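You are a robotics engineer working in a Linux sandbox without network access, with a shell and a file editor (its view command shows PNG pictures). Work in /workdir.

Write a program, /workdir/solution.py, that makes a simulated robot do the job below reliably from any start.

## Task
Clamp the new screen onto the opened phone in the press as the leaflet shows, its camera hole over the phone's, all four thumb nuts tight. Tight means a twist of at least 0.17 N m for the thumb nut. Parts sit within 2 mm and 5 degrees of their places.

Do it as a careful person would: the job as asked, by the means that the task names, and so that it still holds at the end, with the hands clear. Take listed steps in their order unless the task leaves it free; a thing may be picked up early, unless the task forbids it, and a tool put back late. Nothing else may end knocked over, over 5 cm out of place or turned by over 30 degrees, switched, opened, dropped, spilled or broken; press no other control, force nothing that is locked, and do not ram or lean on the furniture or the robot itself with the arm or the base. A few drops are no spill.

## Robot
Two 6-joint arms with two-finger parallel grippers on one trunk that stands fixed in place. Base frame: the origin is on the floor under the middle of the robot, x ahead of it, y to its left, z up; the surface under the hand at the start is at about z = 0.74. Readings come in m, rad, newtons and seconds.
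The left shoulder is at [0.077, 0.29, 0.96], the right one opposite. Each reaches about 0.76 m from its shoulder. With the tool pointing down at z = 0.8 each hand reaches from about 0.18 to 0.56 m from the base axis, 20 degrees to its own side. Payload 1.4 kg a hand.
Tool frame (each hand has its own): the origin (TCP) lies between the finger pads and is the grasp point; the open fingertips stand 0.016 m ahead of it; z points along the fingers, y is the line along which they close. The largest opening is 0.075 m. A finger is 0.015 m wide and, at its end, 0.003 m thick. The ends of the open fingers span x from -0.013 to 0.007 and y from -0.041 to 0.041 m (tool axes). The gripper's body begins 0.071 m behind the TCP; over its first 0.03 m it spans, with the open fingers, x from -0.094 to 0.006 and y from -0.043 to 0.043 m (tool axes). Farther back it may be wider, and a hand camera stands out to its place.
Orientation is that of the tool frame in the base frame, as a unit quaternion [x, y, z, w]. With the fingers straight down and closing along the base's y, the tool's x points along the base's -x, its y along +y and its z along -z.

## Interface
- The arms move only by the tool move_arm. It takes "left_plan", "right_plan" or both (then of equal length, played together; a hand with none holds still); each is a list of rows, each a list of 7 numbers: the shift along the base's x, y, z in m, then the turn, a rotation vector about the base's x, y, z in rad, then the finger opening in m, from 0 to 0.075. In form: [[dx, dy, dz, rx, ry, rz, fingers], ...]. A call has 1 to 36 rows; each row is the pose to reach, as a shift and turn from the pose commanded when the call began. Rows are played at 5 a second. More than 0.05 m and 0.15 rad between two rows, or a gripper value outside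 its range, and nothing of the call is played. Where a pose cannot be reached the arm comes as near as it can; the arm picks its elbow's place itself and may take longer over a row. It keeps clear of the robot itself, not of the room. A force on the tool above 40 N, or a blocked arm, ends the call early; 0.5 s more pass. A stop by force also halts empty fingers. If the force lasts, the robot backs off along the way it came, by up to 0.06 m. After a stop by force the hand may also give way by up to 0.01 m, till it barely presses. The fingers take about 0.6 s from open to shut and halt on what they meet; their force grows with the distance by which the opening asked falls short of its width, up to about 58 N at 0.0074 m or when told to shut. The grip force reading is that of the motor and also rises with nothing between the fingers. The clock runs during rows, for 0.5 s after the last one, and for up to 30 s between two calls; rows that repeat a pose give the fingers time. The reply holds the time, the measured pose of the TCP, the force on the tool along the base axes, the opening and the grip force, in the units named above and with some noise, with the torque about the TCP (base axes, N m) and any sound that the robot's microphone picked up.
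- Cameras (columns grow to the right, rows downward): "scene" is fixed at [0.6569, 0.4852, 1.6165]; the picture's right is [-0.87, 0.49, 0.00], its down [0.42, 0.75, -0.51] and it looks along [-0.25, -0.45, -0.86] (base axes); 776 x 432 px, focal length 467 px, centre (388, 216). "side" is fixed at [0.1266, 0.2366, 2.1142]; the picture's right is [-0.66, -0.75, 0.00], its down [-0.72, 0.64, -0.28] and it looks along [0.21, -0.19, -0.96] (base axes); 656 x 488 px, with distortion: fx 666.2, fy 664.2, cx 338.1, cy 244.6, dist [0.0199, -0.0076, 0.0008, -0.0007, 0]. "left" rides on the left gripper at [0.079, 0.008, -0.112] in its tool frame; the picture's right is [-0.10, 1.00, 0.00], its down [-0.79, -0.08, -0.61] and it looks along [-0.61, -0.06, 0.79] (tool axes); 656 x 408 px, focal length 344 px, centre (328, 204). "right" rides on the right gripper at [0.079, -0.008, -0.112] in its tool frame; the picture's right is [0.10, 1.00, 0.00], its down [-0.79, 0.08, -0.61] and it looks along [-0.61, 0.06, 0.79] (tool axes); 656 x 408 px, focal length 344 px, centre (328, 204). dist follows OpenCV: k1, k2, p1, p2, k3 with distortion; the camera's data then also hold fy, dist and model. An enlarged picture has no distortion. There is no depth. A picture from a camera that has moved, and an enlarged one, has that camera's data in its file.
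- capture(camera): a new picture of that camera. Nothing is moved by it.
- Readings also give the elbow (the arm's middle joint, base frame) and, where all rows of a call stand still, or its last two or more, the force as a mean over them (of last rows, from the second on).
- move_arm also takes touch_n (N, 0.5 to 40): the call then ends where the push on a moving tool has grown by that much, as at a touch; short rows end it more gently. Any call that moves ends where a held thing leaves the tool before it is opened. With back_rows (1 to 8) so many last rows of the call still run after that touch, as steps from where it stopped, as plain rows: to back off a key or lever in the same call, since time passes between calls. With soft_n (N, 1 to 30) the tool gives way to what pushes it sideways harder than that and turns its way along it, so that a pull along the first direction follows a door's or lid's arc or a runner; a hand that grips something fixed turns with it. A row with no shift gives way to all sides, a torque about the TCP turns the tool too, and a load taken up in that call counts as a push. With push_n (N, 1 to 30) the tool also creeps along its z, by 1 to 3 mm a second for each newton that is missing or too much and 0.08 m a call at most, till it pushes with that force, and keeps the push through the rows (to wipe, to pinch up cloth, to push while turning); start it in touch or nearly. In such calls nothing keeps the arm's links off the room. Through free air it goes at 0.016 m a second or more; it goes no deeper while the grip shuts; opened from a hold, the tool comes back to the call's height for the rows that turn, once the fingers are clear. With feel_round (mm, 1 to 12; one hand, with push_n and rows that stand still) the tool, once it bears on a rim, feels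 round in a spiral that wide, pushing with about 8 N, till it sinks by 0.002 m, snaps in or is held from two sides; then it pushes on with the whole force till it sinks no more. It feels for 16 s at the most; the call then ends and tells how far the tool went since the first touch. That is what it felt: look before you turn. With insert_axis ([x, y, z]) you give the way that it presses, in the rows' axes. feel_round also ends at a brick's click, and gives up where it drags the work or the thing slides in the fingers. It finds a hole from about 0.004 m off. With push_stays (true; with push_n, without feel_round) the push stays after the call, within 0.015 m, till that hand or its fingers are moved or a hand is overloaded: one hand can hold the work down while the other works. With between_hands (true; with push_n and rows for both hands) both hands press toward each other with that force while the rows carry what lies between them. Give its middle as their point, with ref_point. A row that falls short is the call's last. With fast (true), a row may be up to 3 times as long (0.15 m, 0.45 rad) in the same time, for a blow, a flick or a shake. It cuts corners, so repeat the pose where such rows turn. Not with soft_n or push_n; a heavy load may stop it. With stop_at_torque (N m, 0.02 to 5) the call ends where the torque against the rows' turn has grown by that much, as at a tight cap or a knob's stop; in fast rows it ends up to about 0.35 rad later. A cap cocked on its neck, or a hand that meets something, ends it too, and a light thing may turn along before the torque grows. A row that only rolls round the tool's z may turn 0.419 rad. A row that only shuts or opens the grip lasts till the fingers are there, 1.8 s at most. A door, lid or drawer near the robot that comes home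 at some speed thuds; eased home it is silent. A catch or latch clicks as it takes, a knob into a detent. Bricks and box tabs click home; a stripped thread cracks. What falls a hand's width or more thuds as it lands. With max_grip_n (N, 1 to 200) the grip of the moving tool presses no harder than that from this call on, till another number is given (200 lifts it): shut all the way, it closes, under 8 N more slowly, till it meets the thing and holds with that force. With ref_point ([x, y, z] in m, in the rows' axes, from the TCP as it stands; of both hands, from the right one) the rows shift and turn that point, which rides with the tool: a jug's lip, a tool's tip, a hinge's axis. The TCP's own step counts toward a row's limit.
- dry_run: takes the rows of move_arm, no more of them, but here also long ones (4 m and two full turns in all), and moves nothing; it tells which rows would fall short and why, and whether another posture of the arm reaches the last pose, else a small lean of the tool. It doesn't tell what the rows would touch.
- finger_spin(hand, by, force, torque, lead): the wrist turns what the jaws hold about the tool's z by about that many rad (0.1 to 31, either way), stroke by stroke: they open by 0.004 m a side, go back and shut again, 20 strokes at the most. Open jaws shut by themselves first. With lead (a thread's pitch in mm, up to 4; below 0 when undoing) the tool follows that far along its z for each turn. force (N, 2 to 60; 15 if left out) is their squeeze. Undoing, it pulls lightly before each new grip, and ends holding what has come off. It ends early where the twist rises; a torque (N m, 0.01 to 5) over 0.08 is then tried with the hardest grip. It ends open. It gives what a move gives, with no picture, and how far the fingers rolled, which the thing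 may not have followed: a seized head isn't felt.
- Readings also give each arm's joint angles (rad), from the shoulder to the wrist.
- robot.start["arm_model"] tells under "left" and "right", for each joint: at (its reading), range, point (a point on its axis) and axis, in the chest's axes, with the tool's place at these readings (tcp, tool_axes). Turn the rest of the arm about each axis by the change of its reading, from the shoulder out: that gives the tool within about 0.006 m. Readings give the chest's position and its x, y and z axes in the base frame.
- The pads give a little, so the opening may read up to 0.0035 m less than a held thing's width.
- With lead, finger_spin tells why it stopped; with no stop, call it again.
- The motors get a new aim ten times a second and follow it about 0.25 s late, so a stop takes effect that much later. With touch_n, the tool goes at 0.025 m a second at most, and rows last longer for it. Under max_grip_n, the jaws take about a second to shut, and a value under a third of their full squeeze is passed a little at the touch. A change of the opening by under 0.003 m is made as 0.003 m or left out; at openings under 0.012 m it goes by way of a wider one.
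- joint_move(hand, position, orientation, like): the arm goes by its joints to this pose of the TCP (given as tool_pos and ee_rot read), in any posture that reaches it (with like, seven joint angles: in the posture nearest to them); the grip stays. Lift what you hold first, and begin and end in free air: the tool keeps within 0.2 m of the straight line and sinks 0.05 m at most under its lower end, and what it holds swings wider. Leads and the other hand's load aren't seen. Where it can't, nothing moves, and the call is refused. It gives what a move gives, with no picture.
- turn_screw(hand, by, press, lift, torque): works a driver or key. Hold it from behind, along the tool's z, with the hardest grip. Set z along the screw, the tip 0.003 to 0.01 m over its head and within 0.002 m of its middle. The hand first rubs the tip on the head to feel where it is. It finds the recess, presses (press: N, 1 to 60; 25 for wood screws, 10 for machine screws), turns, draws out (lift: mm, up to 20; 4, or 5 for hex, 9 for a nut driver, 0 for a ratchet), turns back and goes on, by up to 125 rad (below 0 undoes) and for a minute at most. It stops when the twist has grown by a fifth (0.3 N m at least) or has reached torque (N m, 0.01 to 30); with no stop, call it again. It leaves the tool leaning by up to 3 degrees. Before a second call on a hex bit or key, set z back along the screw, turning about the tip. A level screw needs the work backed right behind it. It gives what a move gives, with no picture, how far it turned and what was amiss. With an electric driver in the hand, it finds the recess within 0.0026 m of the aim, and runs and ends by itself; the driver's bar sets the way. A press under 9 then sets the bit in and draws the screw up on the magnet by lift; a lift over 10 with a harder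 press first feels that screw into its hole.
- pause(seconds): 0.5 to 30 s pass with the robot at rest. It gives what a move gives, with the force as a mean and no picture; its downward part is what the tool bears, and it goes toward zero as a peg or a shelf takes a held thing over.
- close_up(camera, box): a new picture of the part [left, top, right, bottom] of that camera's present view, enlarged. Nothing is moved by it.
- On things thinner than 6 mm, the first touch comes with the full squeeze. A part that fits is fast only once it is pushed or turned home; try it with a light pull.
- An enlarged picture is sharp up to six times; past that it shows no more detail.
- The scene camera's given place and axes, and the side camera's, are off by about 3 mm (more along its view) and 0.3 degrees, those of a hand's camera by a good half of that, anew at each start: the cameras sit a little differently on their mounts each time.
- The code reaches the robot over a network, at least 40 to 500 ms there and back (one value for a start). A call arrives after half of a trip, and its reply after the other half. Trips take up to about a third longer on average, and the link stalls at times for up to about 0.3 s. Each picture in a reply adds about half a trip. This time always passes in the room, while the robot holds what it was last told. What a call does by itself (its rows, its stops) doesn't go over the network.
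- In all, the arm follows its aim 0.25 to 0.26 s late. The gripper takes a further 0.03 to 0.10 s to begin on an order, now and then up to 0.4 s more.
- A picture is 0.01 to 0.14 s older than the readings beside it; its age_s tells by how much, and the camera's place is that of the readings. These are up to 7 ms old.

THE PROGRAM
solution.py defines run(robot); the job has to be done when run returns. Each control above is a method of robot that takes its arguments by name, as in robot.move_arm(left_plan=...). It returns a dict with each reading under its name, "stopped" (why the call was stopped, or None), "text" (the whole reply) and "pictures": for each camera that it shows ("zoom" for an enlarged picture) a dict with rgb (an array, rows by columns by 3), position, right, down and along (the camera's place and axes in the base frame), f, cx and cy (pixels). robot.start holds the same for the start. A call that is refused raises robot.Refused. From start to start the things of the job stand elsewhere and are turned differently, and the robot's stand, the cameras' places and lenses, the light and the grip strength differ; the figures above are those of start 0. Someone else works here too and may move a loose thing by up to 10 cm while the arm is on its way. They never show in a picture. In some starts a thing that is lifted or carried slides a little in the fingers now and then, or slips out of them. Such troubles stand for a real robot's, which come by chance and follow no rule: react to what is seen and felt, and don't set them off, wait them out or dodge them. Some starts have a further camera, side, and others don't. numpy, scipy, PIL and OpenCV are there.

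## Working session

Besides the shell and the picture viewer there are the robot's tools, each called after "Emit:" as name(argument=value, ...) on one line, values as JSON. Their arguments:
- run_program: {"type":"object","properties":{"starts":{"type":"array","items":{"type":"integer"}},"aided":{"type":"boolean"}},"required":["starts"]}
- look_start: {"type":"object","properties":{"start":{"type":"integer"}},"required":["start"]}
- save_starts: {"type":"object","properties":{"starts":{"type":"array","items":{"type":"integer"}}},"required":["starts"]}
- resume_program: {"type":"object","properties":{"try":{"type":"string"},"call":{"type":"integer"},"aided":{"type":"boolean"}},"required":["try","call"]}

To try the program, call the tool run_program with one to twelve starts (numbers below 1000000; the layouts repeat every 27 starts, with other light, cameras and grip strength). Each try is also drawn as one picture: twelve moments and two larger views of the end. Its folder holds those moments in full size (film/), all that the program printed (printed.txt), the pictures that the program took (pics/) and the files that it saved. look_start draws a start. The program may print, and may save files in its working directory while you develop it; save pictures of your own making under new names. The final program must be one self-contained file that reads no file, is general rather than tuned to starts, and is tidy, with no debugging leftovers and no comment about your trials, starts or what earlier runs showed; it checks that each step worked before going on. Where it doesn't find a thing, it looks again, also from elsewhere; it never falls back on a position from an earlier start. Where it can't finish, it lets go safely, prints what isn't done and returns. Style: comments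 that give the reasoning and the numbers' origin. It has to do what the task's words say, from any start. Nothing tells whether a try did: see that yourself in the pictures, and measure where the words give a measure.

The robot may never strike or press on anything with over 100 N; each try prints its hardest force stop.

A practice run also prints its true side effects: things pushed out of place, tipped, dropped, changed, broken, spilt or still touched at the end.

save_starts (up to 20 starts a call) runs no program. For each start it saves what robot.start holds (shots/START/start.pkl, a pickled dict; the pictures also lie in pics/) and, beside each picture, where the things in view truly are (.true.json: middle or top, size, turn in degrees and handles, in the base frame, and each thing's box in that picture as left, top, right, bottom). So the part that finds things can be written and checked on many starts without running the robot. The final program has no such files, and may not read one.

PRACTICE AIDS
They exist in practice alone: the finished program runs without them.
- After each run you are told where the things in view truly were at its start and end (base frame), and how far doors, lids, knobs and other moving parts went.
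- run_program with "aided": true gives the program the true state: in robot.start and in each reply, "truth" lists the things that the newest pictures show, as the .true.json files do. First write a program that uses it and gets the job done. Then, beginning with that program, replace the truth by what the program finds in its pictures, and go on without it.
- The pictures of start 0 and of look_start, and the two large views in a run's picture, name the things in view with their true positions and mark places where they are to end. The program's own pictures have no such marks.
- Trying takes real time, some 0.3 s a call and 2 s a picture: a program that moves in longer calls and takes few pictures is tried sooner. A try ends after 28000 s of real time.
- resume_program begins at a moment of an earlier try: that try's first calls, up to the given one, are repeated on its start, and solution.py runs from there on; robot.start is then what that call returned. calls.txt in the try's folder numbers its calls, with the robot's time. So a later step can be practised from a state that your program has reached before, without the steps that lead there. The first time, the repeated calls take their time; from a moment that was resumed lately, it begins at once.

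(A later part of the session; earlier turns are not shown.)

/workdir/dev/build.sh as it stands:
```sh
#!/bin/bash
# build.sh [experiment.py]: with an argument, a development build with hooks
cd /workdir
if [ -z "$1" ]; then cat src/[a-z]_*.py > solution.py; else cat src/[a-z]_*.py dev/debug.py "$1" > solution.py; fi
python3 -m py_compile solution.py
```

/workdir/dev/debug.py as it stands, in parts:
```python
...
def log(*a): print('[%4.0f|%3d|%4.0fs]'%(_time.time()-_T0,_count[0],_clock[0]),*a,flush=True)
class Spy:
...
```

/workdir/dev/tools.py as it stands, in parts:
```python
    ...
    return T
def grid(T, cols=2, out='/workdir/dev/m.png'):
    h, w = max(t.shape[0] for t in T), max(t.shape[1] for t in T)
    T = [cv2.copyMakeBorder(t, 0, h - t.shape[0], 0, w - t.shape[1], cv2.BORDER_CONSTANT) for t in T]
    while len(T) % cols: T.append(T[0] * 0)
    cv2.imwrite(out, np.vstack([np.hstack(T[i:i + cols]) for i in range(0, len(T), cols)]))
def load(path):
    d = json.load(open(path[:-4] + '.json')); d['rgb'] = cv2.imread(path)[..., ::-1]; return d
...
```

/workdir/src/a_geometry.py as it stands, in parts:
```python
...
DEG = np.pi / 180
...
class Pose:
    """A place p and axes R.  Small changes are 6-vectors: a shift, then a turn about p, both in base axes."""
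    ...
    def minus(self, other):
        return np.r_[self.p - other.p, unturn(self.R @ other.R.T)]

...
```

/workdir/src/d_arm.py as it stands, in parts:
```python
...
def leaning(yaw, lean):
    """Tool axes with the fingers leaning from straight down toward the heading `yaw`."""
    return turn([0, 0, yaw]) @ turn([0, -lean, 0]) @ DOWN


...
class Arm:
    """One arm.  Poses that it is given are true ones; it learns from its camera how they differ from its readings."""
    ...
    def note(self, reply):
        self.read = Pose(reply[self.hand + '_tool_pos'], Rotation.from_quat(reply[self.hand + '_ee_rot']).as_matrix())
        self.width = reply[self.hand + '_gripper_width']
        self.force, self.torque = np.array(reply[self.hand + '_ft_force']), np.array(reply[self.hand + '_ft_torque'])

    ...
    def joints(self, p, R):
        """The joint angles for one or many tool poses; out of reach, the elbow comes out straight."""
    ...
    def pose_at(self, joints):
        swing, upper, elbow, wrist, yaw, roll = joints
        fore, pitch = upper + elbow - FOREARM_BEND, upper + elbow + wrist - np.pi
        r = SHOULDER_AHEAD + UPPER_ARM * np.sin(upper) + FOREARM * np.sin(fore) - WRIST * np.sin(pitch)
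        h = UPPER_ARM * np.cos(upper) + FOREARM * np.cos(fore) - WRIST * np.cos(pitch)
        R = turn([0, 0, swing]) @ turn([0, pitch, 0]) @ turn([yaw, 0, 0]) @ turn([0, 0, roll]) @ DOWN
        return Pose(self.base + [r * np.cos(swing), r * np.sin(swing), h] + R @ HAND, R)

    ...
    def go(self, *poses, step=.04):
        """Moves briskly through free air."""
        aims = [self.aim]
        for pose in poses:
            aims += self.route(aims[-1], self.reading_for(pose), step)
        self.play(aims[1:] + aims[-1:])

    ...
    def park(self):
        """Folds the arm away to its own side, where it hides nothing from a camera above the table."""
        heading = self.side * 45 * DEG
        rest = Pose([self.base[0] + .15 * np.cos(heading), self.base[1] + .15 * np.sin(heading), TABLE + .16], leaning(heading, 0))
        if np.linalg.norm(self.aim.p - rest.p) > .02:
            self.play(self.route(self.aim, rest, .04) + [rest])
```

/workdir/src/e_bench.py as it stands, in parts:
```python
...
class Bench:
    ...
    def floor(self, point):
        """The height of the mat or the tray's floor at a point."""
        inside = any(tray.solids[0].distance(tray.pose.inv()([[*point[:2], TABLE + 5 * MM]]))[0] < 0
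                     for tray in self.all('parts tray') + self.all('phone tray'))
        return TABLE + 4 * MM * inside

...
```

```bash
cd /workdir && cat dev/base.py | head -150; ls runs/013_start0 runs/012_start0 runs/011_start0| head -60
```

```text
import numpy as np, cv2, pickle, time
from scipy.spatial.transform import Rotation as Rot
np.set_printoptions(precision=4, suppress=True, linewidth=200)
DOWN = np.diag([-1.0, 1.0, -1.0])
def rv(v): return Rot.from_rotvec(v).as_matrix()
def Rz(a): return rv([0,0,a])
def Ry(a): return rv([0,a,0])
def Rx(a): return rv([a,0,0])
def logR(R): return Rot.from_matrix(R).as_rotvec()
def tool(yaw, tilt): return Rz(yaw)@Ry(-tilt)@DOWN
UP, FORE, BEND, WR = 0.264, np.hypot(.245,.06), np.arctan2(.06,.245), 0.074
HAND = np.array([0.044,0,0.1663])
def ik(p, R, side):
    W = p - R@HAND - [0.06, 0.3*side, 0.96]
    q1 = np.arctan2(W[1], W[0]); M = Rz(-q1)@R@DOWN
    pitch, q5, q6 = Rot.from_matrix(M).as_euler('YXZ')
    r = np.hypot(W[0],W[1]) - 0.02 + WR*np.sin(pitch); h = W[2] + WR*np.cos(pitch)
    c = (r*r+h*h-UP**2-FORE**2)/(2*UP*FORE)
    e = np.arccos(np.clip(c,-1,1))
    q2 = np.arctan2(r,h) - np.arctan2(FORE*np.sin(e), UP+FORE*np.cos(e))
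    q3 = e + BEND
    return np.array([q1,q2,q3,pitch+np.pi-q2-q3,q5,q6])
def fk(q, side):
    q1,q2,q3,q4,q5,q6 = q; pitch = q2+q3+q4-np.pi
    r = 0.02+UP*np.sin(q2)+FORE*np.sin(q2+q3-BEND)-WR*np.sin(pitch); h = UP*np.cos(q2)+FORE*np.cos(q2+q3-BEND)-WR*np.cos(pitch)
    R = Rz(q1)@Ry(pitch)@Rx(q5)@Rz(q6)@DOWN
    return Rz(q1)@[r,0,h]+[0.06,0.3*side,0.96]+R@HAND, R
class Arm:
    def __init__(s, robot, hand):
        s.r, s.h = robot, hand; s.side = 1 if hand=='left' else -1
        s.take(robot.start); s.g = 0.075; s.cp, s.cR = s.p.copy(), s.R.copy()
    def take(s, rep):
        s.rep = rep
        s.p = np.array(rep[s.h+'_tool_pos']); s.R = Rot.from_quat(rep[s.h+'_ee_rot']).as_matrix()
        s.f = np.array(rep[s.h+'_ft_force']); s.t = np.array(rep[s.h+'_ft_torque']); s.w = rep[s.h+'_gripper_width']
        s.q = ik(s.p,s.R,s.side)
        return rep
    def play(s, poses, **kw):
        rows=[[*(p-s.cp), *logR(R@s.cR.T), g] for p,R,g in poses]
        rep = s.take(s.r.move_arm(**{s.h+'_plan': [list(map(float,r)) for r in rows]}, **kw))
        s.cp, s.cR, s.g = poses[-1]
        if rep['stopped']: s.cp, s.cR = s.p.copy(), s.R.copy()
        return rep
    def goto(s, p, R=None, g=None, step=0.03, hold=0, **kw):
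        R = s.cR if R is None else R; g = s.g if g is None else g
        d = np.array(p)-s.cp; w = logR(R@s.cR.T)
        n = int(max(1, np.ceil(np.linalg.norm(d)/step), np.ceil(np.linalg.norm(w)/0.12)))
        P=[(s.cp+d*k/n, rv(w*k/n)@s.cR, g) for k in range(1,n+1)]
        return s.play(P+[P[-1]]*hold, **kw)
    def shift(s, d, **kw): return s.goto(s.cp+d, **kw)
def truth(rep, name):
    return [t for t in rep['truth'] if name in t['name']]
BAND=np.array([8,18,-12,10,10,10])*1e-3
def dither(A,p,R,amp=1.3,n=10,g=None):
    qc=ik(p,R,A.side); P=[]; g=A.g if g is None else g
    for i,a in enumerate(np.linspace(amp,0,n)):
        P+=[(*fk(qc+BAND*a*(-1)**i,A.side),g)]*2
    return A.play(P)
def settle(A,p,R,tol=0.0006,tries=3):
    p=np.array(p,float); c=p.copy()
    for k in range(tries):
        dither(A,c,R)
        e=p-A.p
        if np.linalg.norm(e)<tol: break
        c=c+0.7*e
    return np.linalg.norm(e)
def nearest(rep,name,p):
    return min(truth(rep,name),key=lambda t:np.linalg.norm(np.array(t['centre'])-p))
def last(rep): return [l for l in rep['text'].split('\n') if not l.startswith(('left_','right_','chest','time_s')) and 'joints allow' not in l]
runs/011_start0:
calls.txt
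film
film.png
pics
printed.txt
solution.py

runs/012_start0:
calls.txt
film
film.png
pics
printed.txt
solution.py

runs/013_start0:
calls.txt
film
film.png
log.pkl
pics
printed.txt
solution.py
```

```bash
cd /workdir && cat > dev/x2.py <<'EOF'
import pickle
def run(robot):
    R=Spy(robot); data=[]
    rng=np.random.default_rng(0)
    for hand,p,lean in [('left',(.52,0,.80),24),('right',(.45,-.2,.78),5)]:
        arm=Arm(R,hand); G=Pose(p,leaning(0,lean*DEG)); arm.go(G)
        q0=arm.joints(G.p,G.R)
        def do(tag,qs):
            aims=[arm.pose_at(q) for q in qs]
            rows=[[*map(float,a.minus(arm.aim)),.075] for a in aims]
            rep=R.move_arm(**{hand+'_plan':rows}); arm.note(rep); arm.aim=aims[-1]
            data.append((hand,tag,np.array(qs),arm.joints(arm.read.p,arm.read.R),rep[hand+'_joint angles'],arm.read.p,arm.force,arm.torque,rep['time_s']))
        B=np.array([4,17.5,9,7,7,7.5])*1e-3
        for k in range(50):
            q=q0+(B+.008)*rng.uniform(-1,1,6)
            do('step',[q]*(1+k%3))
            if k%10==9:
                rep=R.pause(seconds=3); arm.note(rep); data.append((hand,'pause',np.array([q]),arm.joints(arm.read.p,arm.read.R),rep[hand+'_joint angles'],arm.read.p,arm.force,arm.torque,rep['time_s']))
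        S=np.array([1,1,-1,1,1,1])
        if hand=='left':
          for tag,a0,a1,n,r in [('A',1.6,0,12,2),('B',2.0,.8,16,2),('C',1.4,.7,11,3),('D',4,1,34,1)]:
            for k in range(5):
                do('off',[q0+(B+.008)*rng.choice([-1,1],6)]*2)
                do(tag,[q0+B*S*a*(-1)**i for i,a in enumerate(np.linspace(a0,a1,n)) for _ in range(r)]+[q0]*2)
        arm.park()
    pickle.dump(data,open('log.pkl','wb'))
EOF
dev/build.sh dev/x2.py
```

```text
(no output)
```

Emit:
run_program(starts=[7])

```text
start 7: the program crashed; ended at 189 s after 88 calls; force stops 0; side effects: none; picture: runs/017_start7/film.png
truly, at the start (base frame, m): red press pad middle [0.514, -0.283, 0.748], turned -93.0 degrees; gold opened phone middle [0.52, 0.166, 0.748], turned -85.0 degrees; white-rimmed screen middle [0.474, 0.178, 0.754], turned -130.0 degrees; clear press plate middle [0.52, -0.175, 0.762], turned -93.0 degrees; thumb nut middle [0.418, -0.128, 0.751], turned -93.0 degrees; thumb nut middle [0.416, -0.18, 0.751], turned -93.0 degrees; thumb nut middle [0.413, -0.231, 0.751], turned -93.0 degrees; thumb nut middle [0.41, -0.283, 0.751], turned -93.0 degrees; blue parts tray middle [0.493, -0.21, 0.745], turned -93.0 degrees; screen press bed middle [0.51, -0.01, 0.769], turned -90.0 degrees; blue parts tray middle [0.516, 0.212, 0.745], turned -85.0 degrees
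truly, at the end (base frame, m): red press pad middle [0.514, -0.283, 0.748], turned -93.0 degrees; gold opened phone middle [0.52, 0.166, 0.748], turned -85.0 degrees; white-rimmed screen middle [0.474, 0.178, 0.754], turned -130.0 degrees; clear press plate middle [0.52, -0.175, 0.762], turned -93.0 degrees; thumb nut middle [0.418, -0.128, 0.751], turned -93.0 degrees; thumb nut middle [0.416, -0.18, 0.751], turned -93.0 degrees; thumb nut middle [0.413, -0.231, 0.751], turned -93.0 degrees; thumb nut middle [0.41, -0.283, 0.751], turned -93.0 degrees; screen press bed middle [0.51, -0.01, 0.769], turned -90.0 degrees; blue parts tray middle [0.493, -0.21, 0.745], turned -93.0 degrees; blue parts tray middle [0.516, 0.212, 0.745], turned -85.0 degrees; screen press leaflet middle [0.772, -0.054, 0.873], turned -92.0 degrees
Traceback (most recent call last):
  File "solution.py", line 912, in run
    do(tag,[q0+B*S*a*(-1)**i for i,a in enumerate(np.linspace(a0,a1,n)) for _ in range(r)]+[q0]*2)
    ~~^^^^^^^^^^^^^^^^^^^^^^^^^^^^^^^^^^^^^^^^^^^^^^^^^^^^^^^^^^^^^^^^^^^^^^^^^^^^^^^^^^^^^^^^^^^^
  File "solution.py", line 899, in do
    rep=R.move_arm(**{hand+'_plan':rows}); arm.note(rep); arm.aim=aims[-1]
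  File "solution.py", line 847, in g
    _count[0]+=1; rep=f(**k)
                      ~^^^^^
Refused: row 2 steps farther than a row can; nothing moved
```

```bash
cd /workdir && sed -i "s/('D',4,1,34,1)/('D',2.6,1,34,1)/" dev/x2.py && sed -i "s/        arm.park()/        arm.park(); pickle.dump(data,open('log.pkl','wb'))/" dev/x2.py && dev/build.sh dev/x2.py
```

```text
(no output)
```

Emit:
run_program(starts=[7], aided=true)

```text
start 7: the program ran to its end; ended at 308 s after 154 calls; force stops 0; side effects: none; picture: runs/018_start7/film.png
truly, at the start (base frame, m): red press pad middle [0.514, -0.283, 0.748], turned -93.0 degrees; gold opened phone middle [0.52, 0.166, 0.748], turned -85.0 degrees; white-rimmed screen middle [0.474, 0.178, 0.754], turned -130.0 degrees; clear press plate middle [0.52, -0.175, 0.762], turned -93.0 degrees; thumb nut middle [0.418, -0.128, 0.751], turned -93.0 degrees; thumb nut middle [0.416, -0.18, 0.751], turned -93.0 degrees; thumb nut middle [0.413, -0.231, 0.751], turned -93.0 degrees; thumb nut middle [0.41, -0.283, 0.751], turned -93.0 degrees; blue parts tray middle [0.493, -0.21, 0.745], turned -93.0 degrees; screen press bed middle [0.51, -0.01, 0.769], turned -90.0 degrees; blue parts tray middle [0.516, 0.212, 0.745], turned -85.0 degrees
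truly, at the end (base frame, m): red press pad middle [0.514, -0.283, 0.748], turned -93.0 degrees; gold opened phone middle [0.52, 0.166, 0.748], turned -85.0 degrees; white-rimmed screen middle [0.474, 0.178, 0.754], turned -130.0 degrees; clear press plate middle [0.52, -0.175, 0.762], turned -93.0 degrees; thumb nut middle [0.418, -0.128, 0.751], turned -93.0 degrees; thumb nut middle [0.416, -0.18, 0.751], turned -93.0 degrees; thumb nut middle [0.413, -0.231, 0.751], turned -93.0 degrees; thumb nut middle [0.41, -0.283, 0.751], turned -93.0 degrees; blue parts tray middle [0.493, -0.21, 0.745], turned -93.0 degrees; blue parts tray middle [0.516, 0.212, 0.745], turned -85.0 degrees
[ 242|154| 308s]    reply: None ["right hand out of reach, approached as far as the arm can: row 13 (row 13: the arm would meet the robot's body; short by 0.004 m and 0.017 rad)"]
```

```bash
cd /workdir && cat > dev/an4.py <<'EOF'
import pickle,numpy as np
np.set_printoptions(precision=1,suppress=True,linewidth=200)
D=pickle.load(open('runs/018_start7/log.pkl','rb'))
import matplotlib; matplotlib.use('Agg'); import matplotlib.pyplot as plt
fig,ax=plt.subplots(2,6,figsize=(18,7))
for r,hand in enumerate(['left','right']):
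    d=[x for x in D if x[0]==hand]
    for a,b in zip(d,d[1:]):
        if b[1]=='step':
            for j in range(6): ax[r,j].plot((b[2][-1]-a[3])[j]*1e3,(b[3]-a[3])[j]*1e3,'.',color='rgb'[len(b[2])-1])
        if b[1]=='pause': print('pause',(b[3]-a[3])*1e3)
for a in ax.ravel(): a.grid()
plt.tight_layout(); plt.savefig('dev/m.png',dpi=80)
for tag in 'ABCD':
    print(tag)
    for x in D:
        if x[1]==tag: print((x[3]-x[2][-1])*1e3,(x[5]-[.52,0,.8])*1e3,x[6])
EOF
python3 dev/an4.py
```

```text
Traceback (most recent call last):
  File "/workdir/dev/an4.py", line 4, in <module>
    import matplotlib; matplotlib.use('Agg'); import matplotlib.pyplot as plt
    ^^^^^^^^^^^^^^^^^
ModuleNotFoundError: No module named 'matplotlib'
```

```bash
cd /workdir && cat > dev/plot.py <<'EOF'
import cv2,numpy as np
def scatter(series,w=300,h=300,title=''):
    """series: list of (x,y,colour)"""
    im=np.full((h,w,3),255,np.uint8)
    X=np.concatenate([np.ravel(s[0]) for s in series]);Y=np.concatenate([np.ravel(s[1]) for s in series])
    x0,x1,y0,y1=X.min(),X.max()+1e-9,Y.min(),Y.max()+1e-9
    f=lambda x,y:(int(25+(x-x0)/(x1-x0)*(w-35)),int(h-20-(y-y0)/(y1-y0)*(h-40)))
    def ticks(a,b):
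        s=10**np.floor(np.log10((b-a)/3)); s*=[1,2,5,10][np.searchsorted([1.5,3.5,7.5],(b-a)/5/s)]
        return np.arange(np.ceil(a/s)*s,b,s)
    for t in ticks(x0,x1): cv2.line(im,f(t,y0),f(t,y1),(220,)*3); cv2.putText(im,'%g'%round(t,6),(f(t,y0)[0]-8,h-5),0,.35,(0,0,0))
    for t in ticks(y0,y1): cv2.line(im,f(x0,t),f(x1,t),(220,)*3); cv2.putText(im,'%g'%round(t,6),(0,f(x0,t)[1]+3),0,.35,(0,0,0))
    for s in series:
        P=[f(x,y) for x,y in zip(np.ravel(s[0]),np.ravel(s[1]))]
        for p in P: cv2.circle(im,p,2,s[2],-1)
        if len(s)>3: cv2.polylines(im,[np.array(P)],False,s[2])
    cv2.putText(im,title,(30,12),0,.45,(0,0,0)); return im
EOF
cat > dev/an4.py <<'EOF'
import pickle,numpy as np,sys,cv2
sys.path.insert(0,'dev'); from plot import scatter
np.set_printoptions(precision=1,suppress=True,linewidth=200)
D=pickle.load(open('runs/018_start7/log.pkl','rb'))
rows=[]
for r,hand in enumerate(['left','right']):
    d=[x for x in D if x[0]==hand]; S=[[] for _ in range(6)]
    for a,b in zip(d,d[1:]):
        if b[1]=='step':
            for j in range(6): S[j].append(((b[2][-1]-a[3])[j]*1e3,(b[3]-a[3])[j]*1e3,[(0,0,255),(0,160,0),(255,0,0)][len(b[2])-1]))
        if b[1]=='pause': print('pause',(b[3]-a[3])*1e3)
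    rows.append(np.hstack([scatter(s,260,300,'%s j%d'%(hand,j+1)) for j,s in enumerate(S)]))
cv2.imwrite('dev/m.png',np.vstack(rows))
for tag in 'ABCD':
    print(tag)
    for x in D:
        if x[1]==tag: print((x[3]-x[2][-1])*1e3,(x[5]-[.52,0,.8])*1e3,x[6])
EOF
python3 dev/an4.py
```

```text
pause [-0.5 -1.6  1.4 -1.8  1.4  0. ]
pause [ 0.3 -0.7  1.4 -0.7 -0.1 -0.3]
pause [ 0.4 -0.2  0.4 -0.3 -0.1 -0.4]
pause [-0.3  0.6 -1.6  1.   0.1  0.3]
pause [-0.3  0.7 -1.4  0.7  0.1  0.3]
pause [ 1.9  0.6 -1.7  2.6  2.3 -0. ]
pause [-0.7 -0.5  1.9 -1.4 -0.  -1.3]
pause [-0.3  0.2 -1.3  1.1  0.   0.3]
pause [ 0.5  0.2 -0.3  0.1 -0.  -0.5]
pause [-0.1  0.5 -0.5 -0.   0.   0.1]
A
[ 0.2  2.9  4.8 -3.1 -0.6  0.5] [-0.9  0.6 -2.8] [ 1.2 -0.7 -0.9]
[ -0.6  -1.7  17.  -10.9  -1.   -2.7] [-1.9  0.8 -3.6] [ 1.1 -1.9 -0.5]
[ 2.5  2.9  8.6 -7.8 -2.1 -5.8] [-0.3  1.7 -3.7] [ 0.  -0.9 -0.1]
[ 0.8 -3.5 11.5 -9.4 -1.8 -0.6] [-0.3  0.4 -1.1] [ 0.1 -0.2 -0.1]
[ 0.6  6.  11.6 -5.1  0.4 -3.2] [-2.3  2.2 -6.3] [-0.2 -0.4 -0.4]
B
[ 3.  -4.8 14.2 -7.  -3.9 -6.1] [-0.8  2.  -1.4] [-0.6 -0.3 -0.2]
[ 0.6 -0.9 12.5 -4.3 -0.1  0.3] [-1.8  1.6 -3. ] [-2.8  1.3 -0.1]
[ 2.5 -6.2 20.9 -9.2 -2.8 -3.4] [-1.8  2.5 -2.5] [-1.8  1.1  0.4]
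[  0.6  -0.9  24.8 -18.1  -2.5  -3.6] [-2.2  1.6 -6. ] [ 1.3 -0.7 -0.1]
[ 0.9 -5.2  2.3  7.1 -1.2 -2.2] [-1.1  1.2  1.7] [-1.   0.6 -0.5]
C
[-0.3 -0.1  9.2 -1.7  0.2  1.2] [-1.9  1.1 -2.6] [-1.3  1.   0.1]
[ 1.6  2.8 16.1 -1.6 -0.2 -1.5] [-3.4  3.4 -6.1] [-0.8  0.5 -1.2]
[-1.7 -4.8  7.5 -2.6 -3.1 -3.9] [-1.4 -0.6  0.4] [ 0.3 -0.2 -0.5]
[ 0.6 -3.  -0.7  1.6  1.  -1. ] [0.5 0.3 1.7] [ 0.6 -1.4  0.2]
[ -0.1  -4.9  16.8 -10.9   1.8  -0.1] [-1.   1.  -1.8] [ 1.1 -1.5 -0.2]
D
[  1.1  -1.2  24.3 -18.3  -4.   -1.9] [-2.   1.4 -5.7] [ 1.9 -0.5 -0.7]
[  1.6  -5.   13.7 -12.5  -5.4  -1.1] [-0.1  0.1 -0.9] [ 1.2  0.6 -0.3]
[ 2.3 -0.3 13.7 -5.1 -2.1 -2.9] [-1.7  2.4 -3.7] [ 0.7 -0.5 -0.8]
[ -0.   -3.7  26.1 -18.6  -1.   -3.4] [-2.1  1.4 -4.9] [ 0.  -0.3 -0.4]
[ 1.1  5.6  3.2 -2.9 -2.3 -2. ] [-0.8  0.9 -3.8] [ 0.4 -1.  -0.5]
```

View /workdir/dev/m.png

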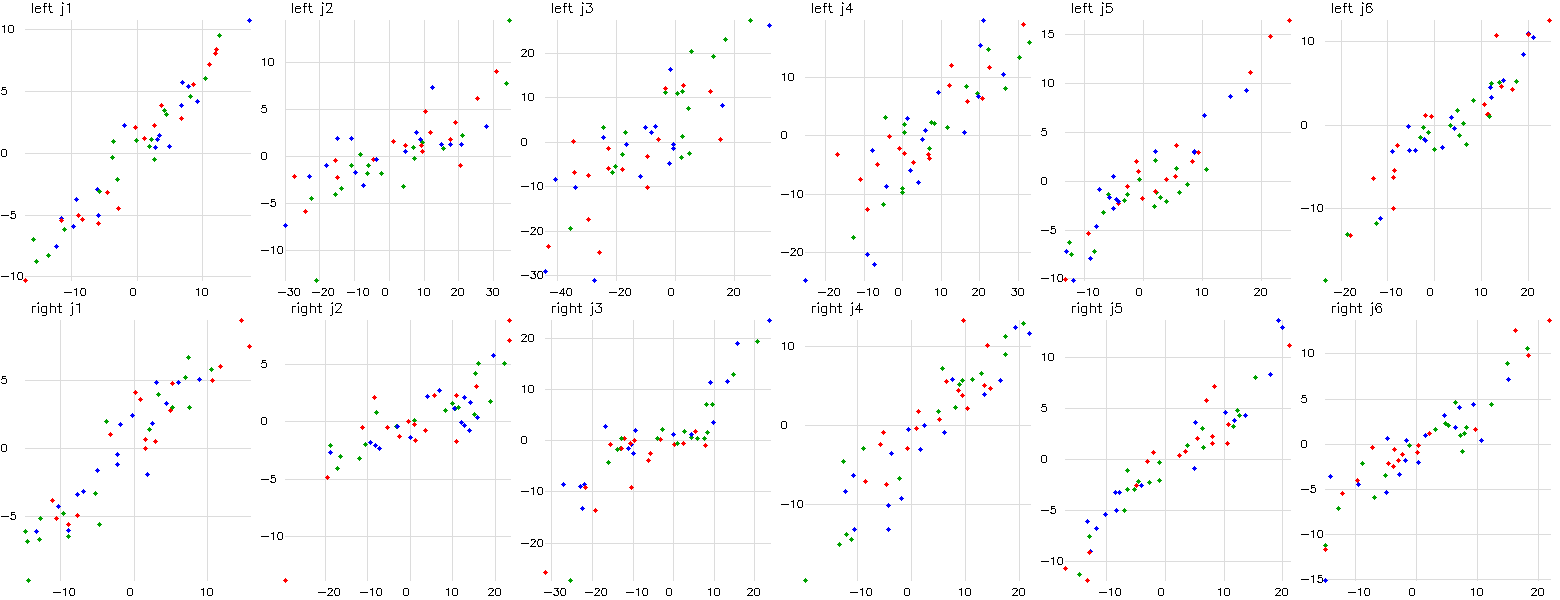

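```bash
cd /workdir && cat > dev/an4.py <<'EOF'
import pickle,numpy as np,sys,cv2
sys.path.insert(0,'dev'); from plot import scatter
np.set_printoptions(precision=1,suppress=True,linewidth=200)
D=pickle.load(open('runs/018_start7/log.pkl','rb'))
print(D[0][2][-1].round(3).tolist(),D[0][3].round(3).tolist(),D[0][4]); print(D[-1][2][-1].round(3).tolist(),D[-1][3].round(3).tolist(),D[-1][4])
def J(x):
    j=np.array(x[4])[[0,1,3,4,5,6]]; return j
rows=[]
for r,hand in enumerate(['left','right']):
    d=[x for x in D if x[0]==hand]; S=[[] for _ in range(6)]
    Jm=np.array([J(x) for x in d]); Q=np.array([x[3] for x in d]); A=np.array([x[2][-1] for x in d])
    sg=np.sign([np.corrcoef(Jm[:,j],Q[:,j])[0,1] for j in range(6)]); off=(Q-Jm*sg).mean(0); print(sg,off.round(4).tolist(),(Q-Jm*sg).std(0)*1e3)
    Q=Jm*sg+off
    for k in range(1,len(d)):
        if d[k][1]=='step':
            for j in range(6): S[j].append(((A[k]-Q[k-1])[j]*1e3,(Q[k]-Q[k-1])[j]*1e3,[(0,0,255),(0,160,0),(255,0,0)][len(d[k][2])-1]))
    rows.append(np.hstack([scatter(s,260,260,'%s j%d'%(hand,j+1)) for j,s in enumerate(S)]))
    rows.append(np.hstack([scatter([(np.arange(len(d)),(Q-A)[:,j]*1e3,(0,0,0),1)],260,200,'q-aim') for j in range(6)]))
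cv2.imwrite('dev/m.png',np.vstack(rows))
EOF
python3 dev/an4.py; sed -n 1,12p runs/018_start7/calls.txt | cut -c1-400
```

```text
[-0.603, 1.069, 0.894, 0.787, 0.243, 0.578] [-0.607, 1.059, 0.914, 0.787, 0.237, 0.573] [0.606, 1.058, 0.0, 0.916, 0.785, 1.808, 0.572]
[0.242, 0.799, 1.533, 0.715, -0.026, -0.236] [0.242, 0.788, 1.531, 0.723, -0.024, -0.242] [0.243, 0.789, 0.0, 1.531, 0.724, 1.595, 0.243]
[-1.  1.  1.  1.  1.  1.] [0.0001, 0.0009, -0.0019, 0.001, -1.5707, -0.0002] [0.6 1.4 2.8 2.2 1.  1. ]
[ 1.  1.  1.  1. -1. -1.] [-0.0005, -0.0002, -0.0005, 0.0002, 1.5708, 0.0004] [0.8 0.9 1.4 1.4 0.9 1. ]
1 2.7 s move_arm
2 3.5 s move_arm
3 4.4 s move_arm
4 5.6 s move_arm
5 6.4 s move_arm
6 7.3 s move_arm
7 8.5 s move_arm
8 9.4 s move_arm
9 10.3 s move_arm
10 11.5 s move_arm
11 12.3 s move_arm
12 15.9 s pause
```

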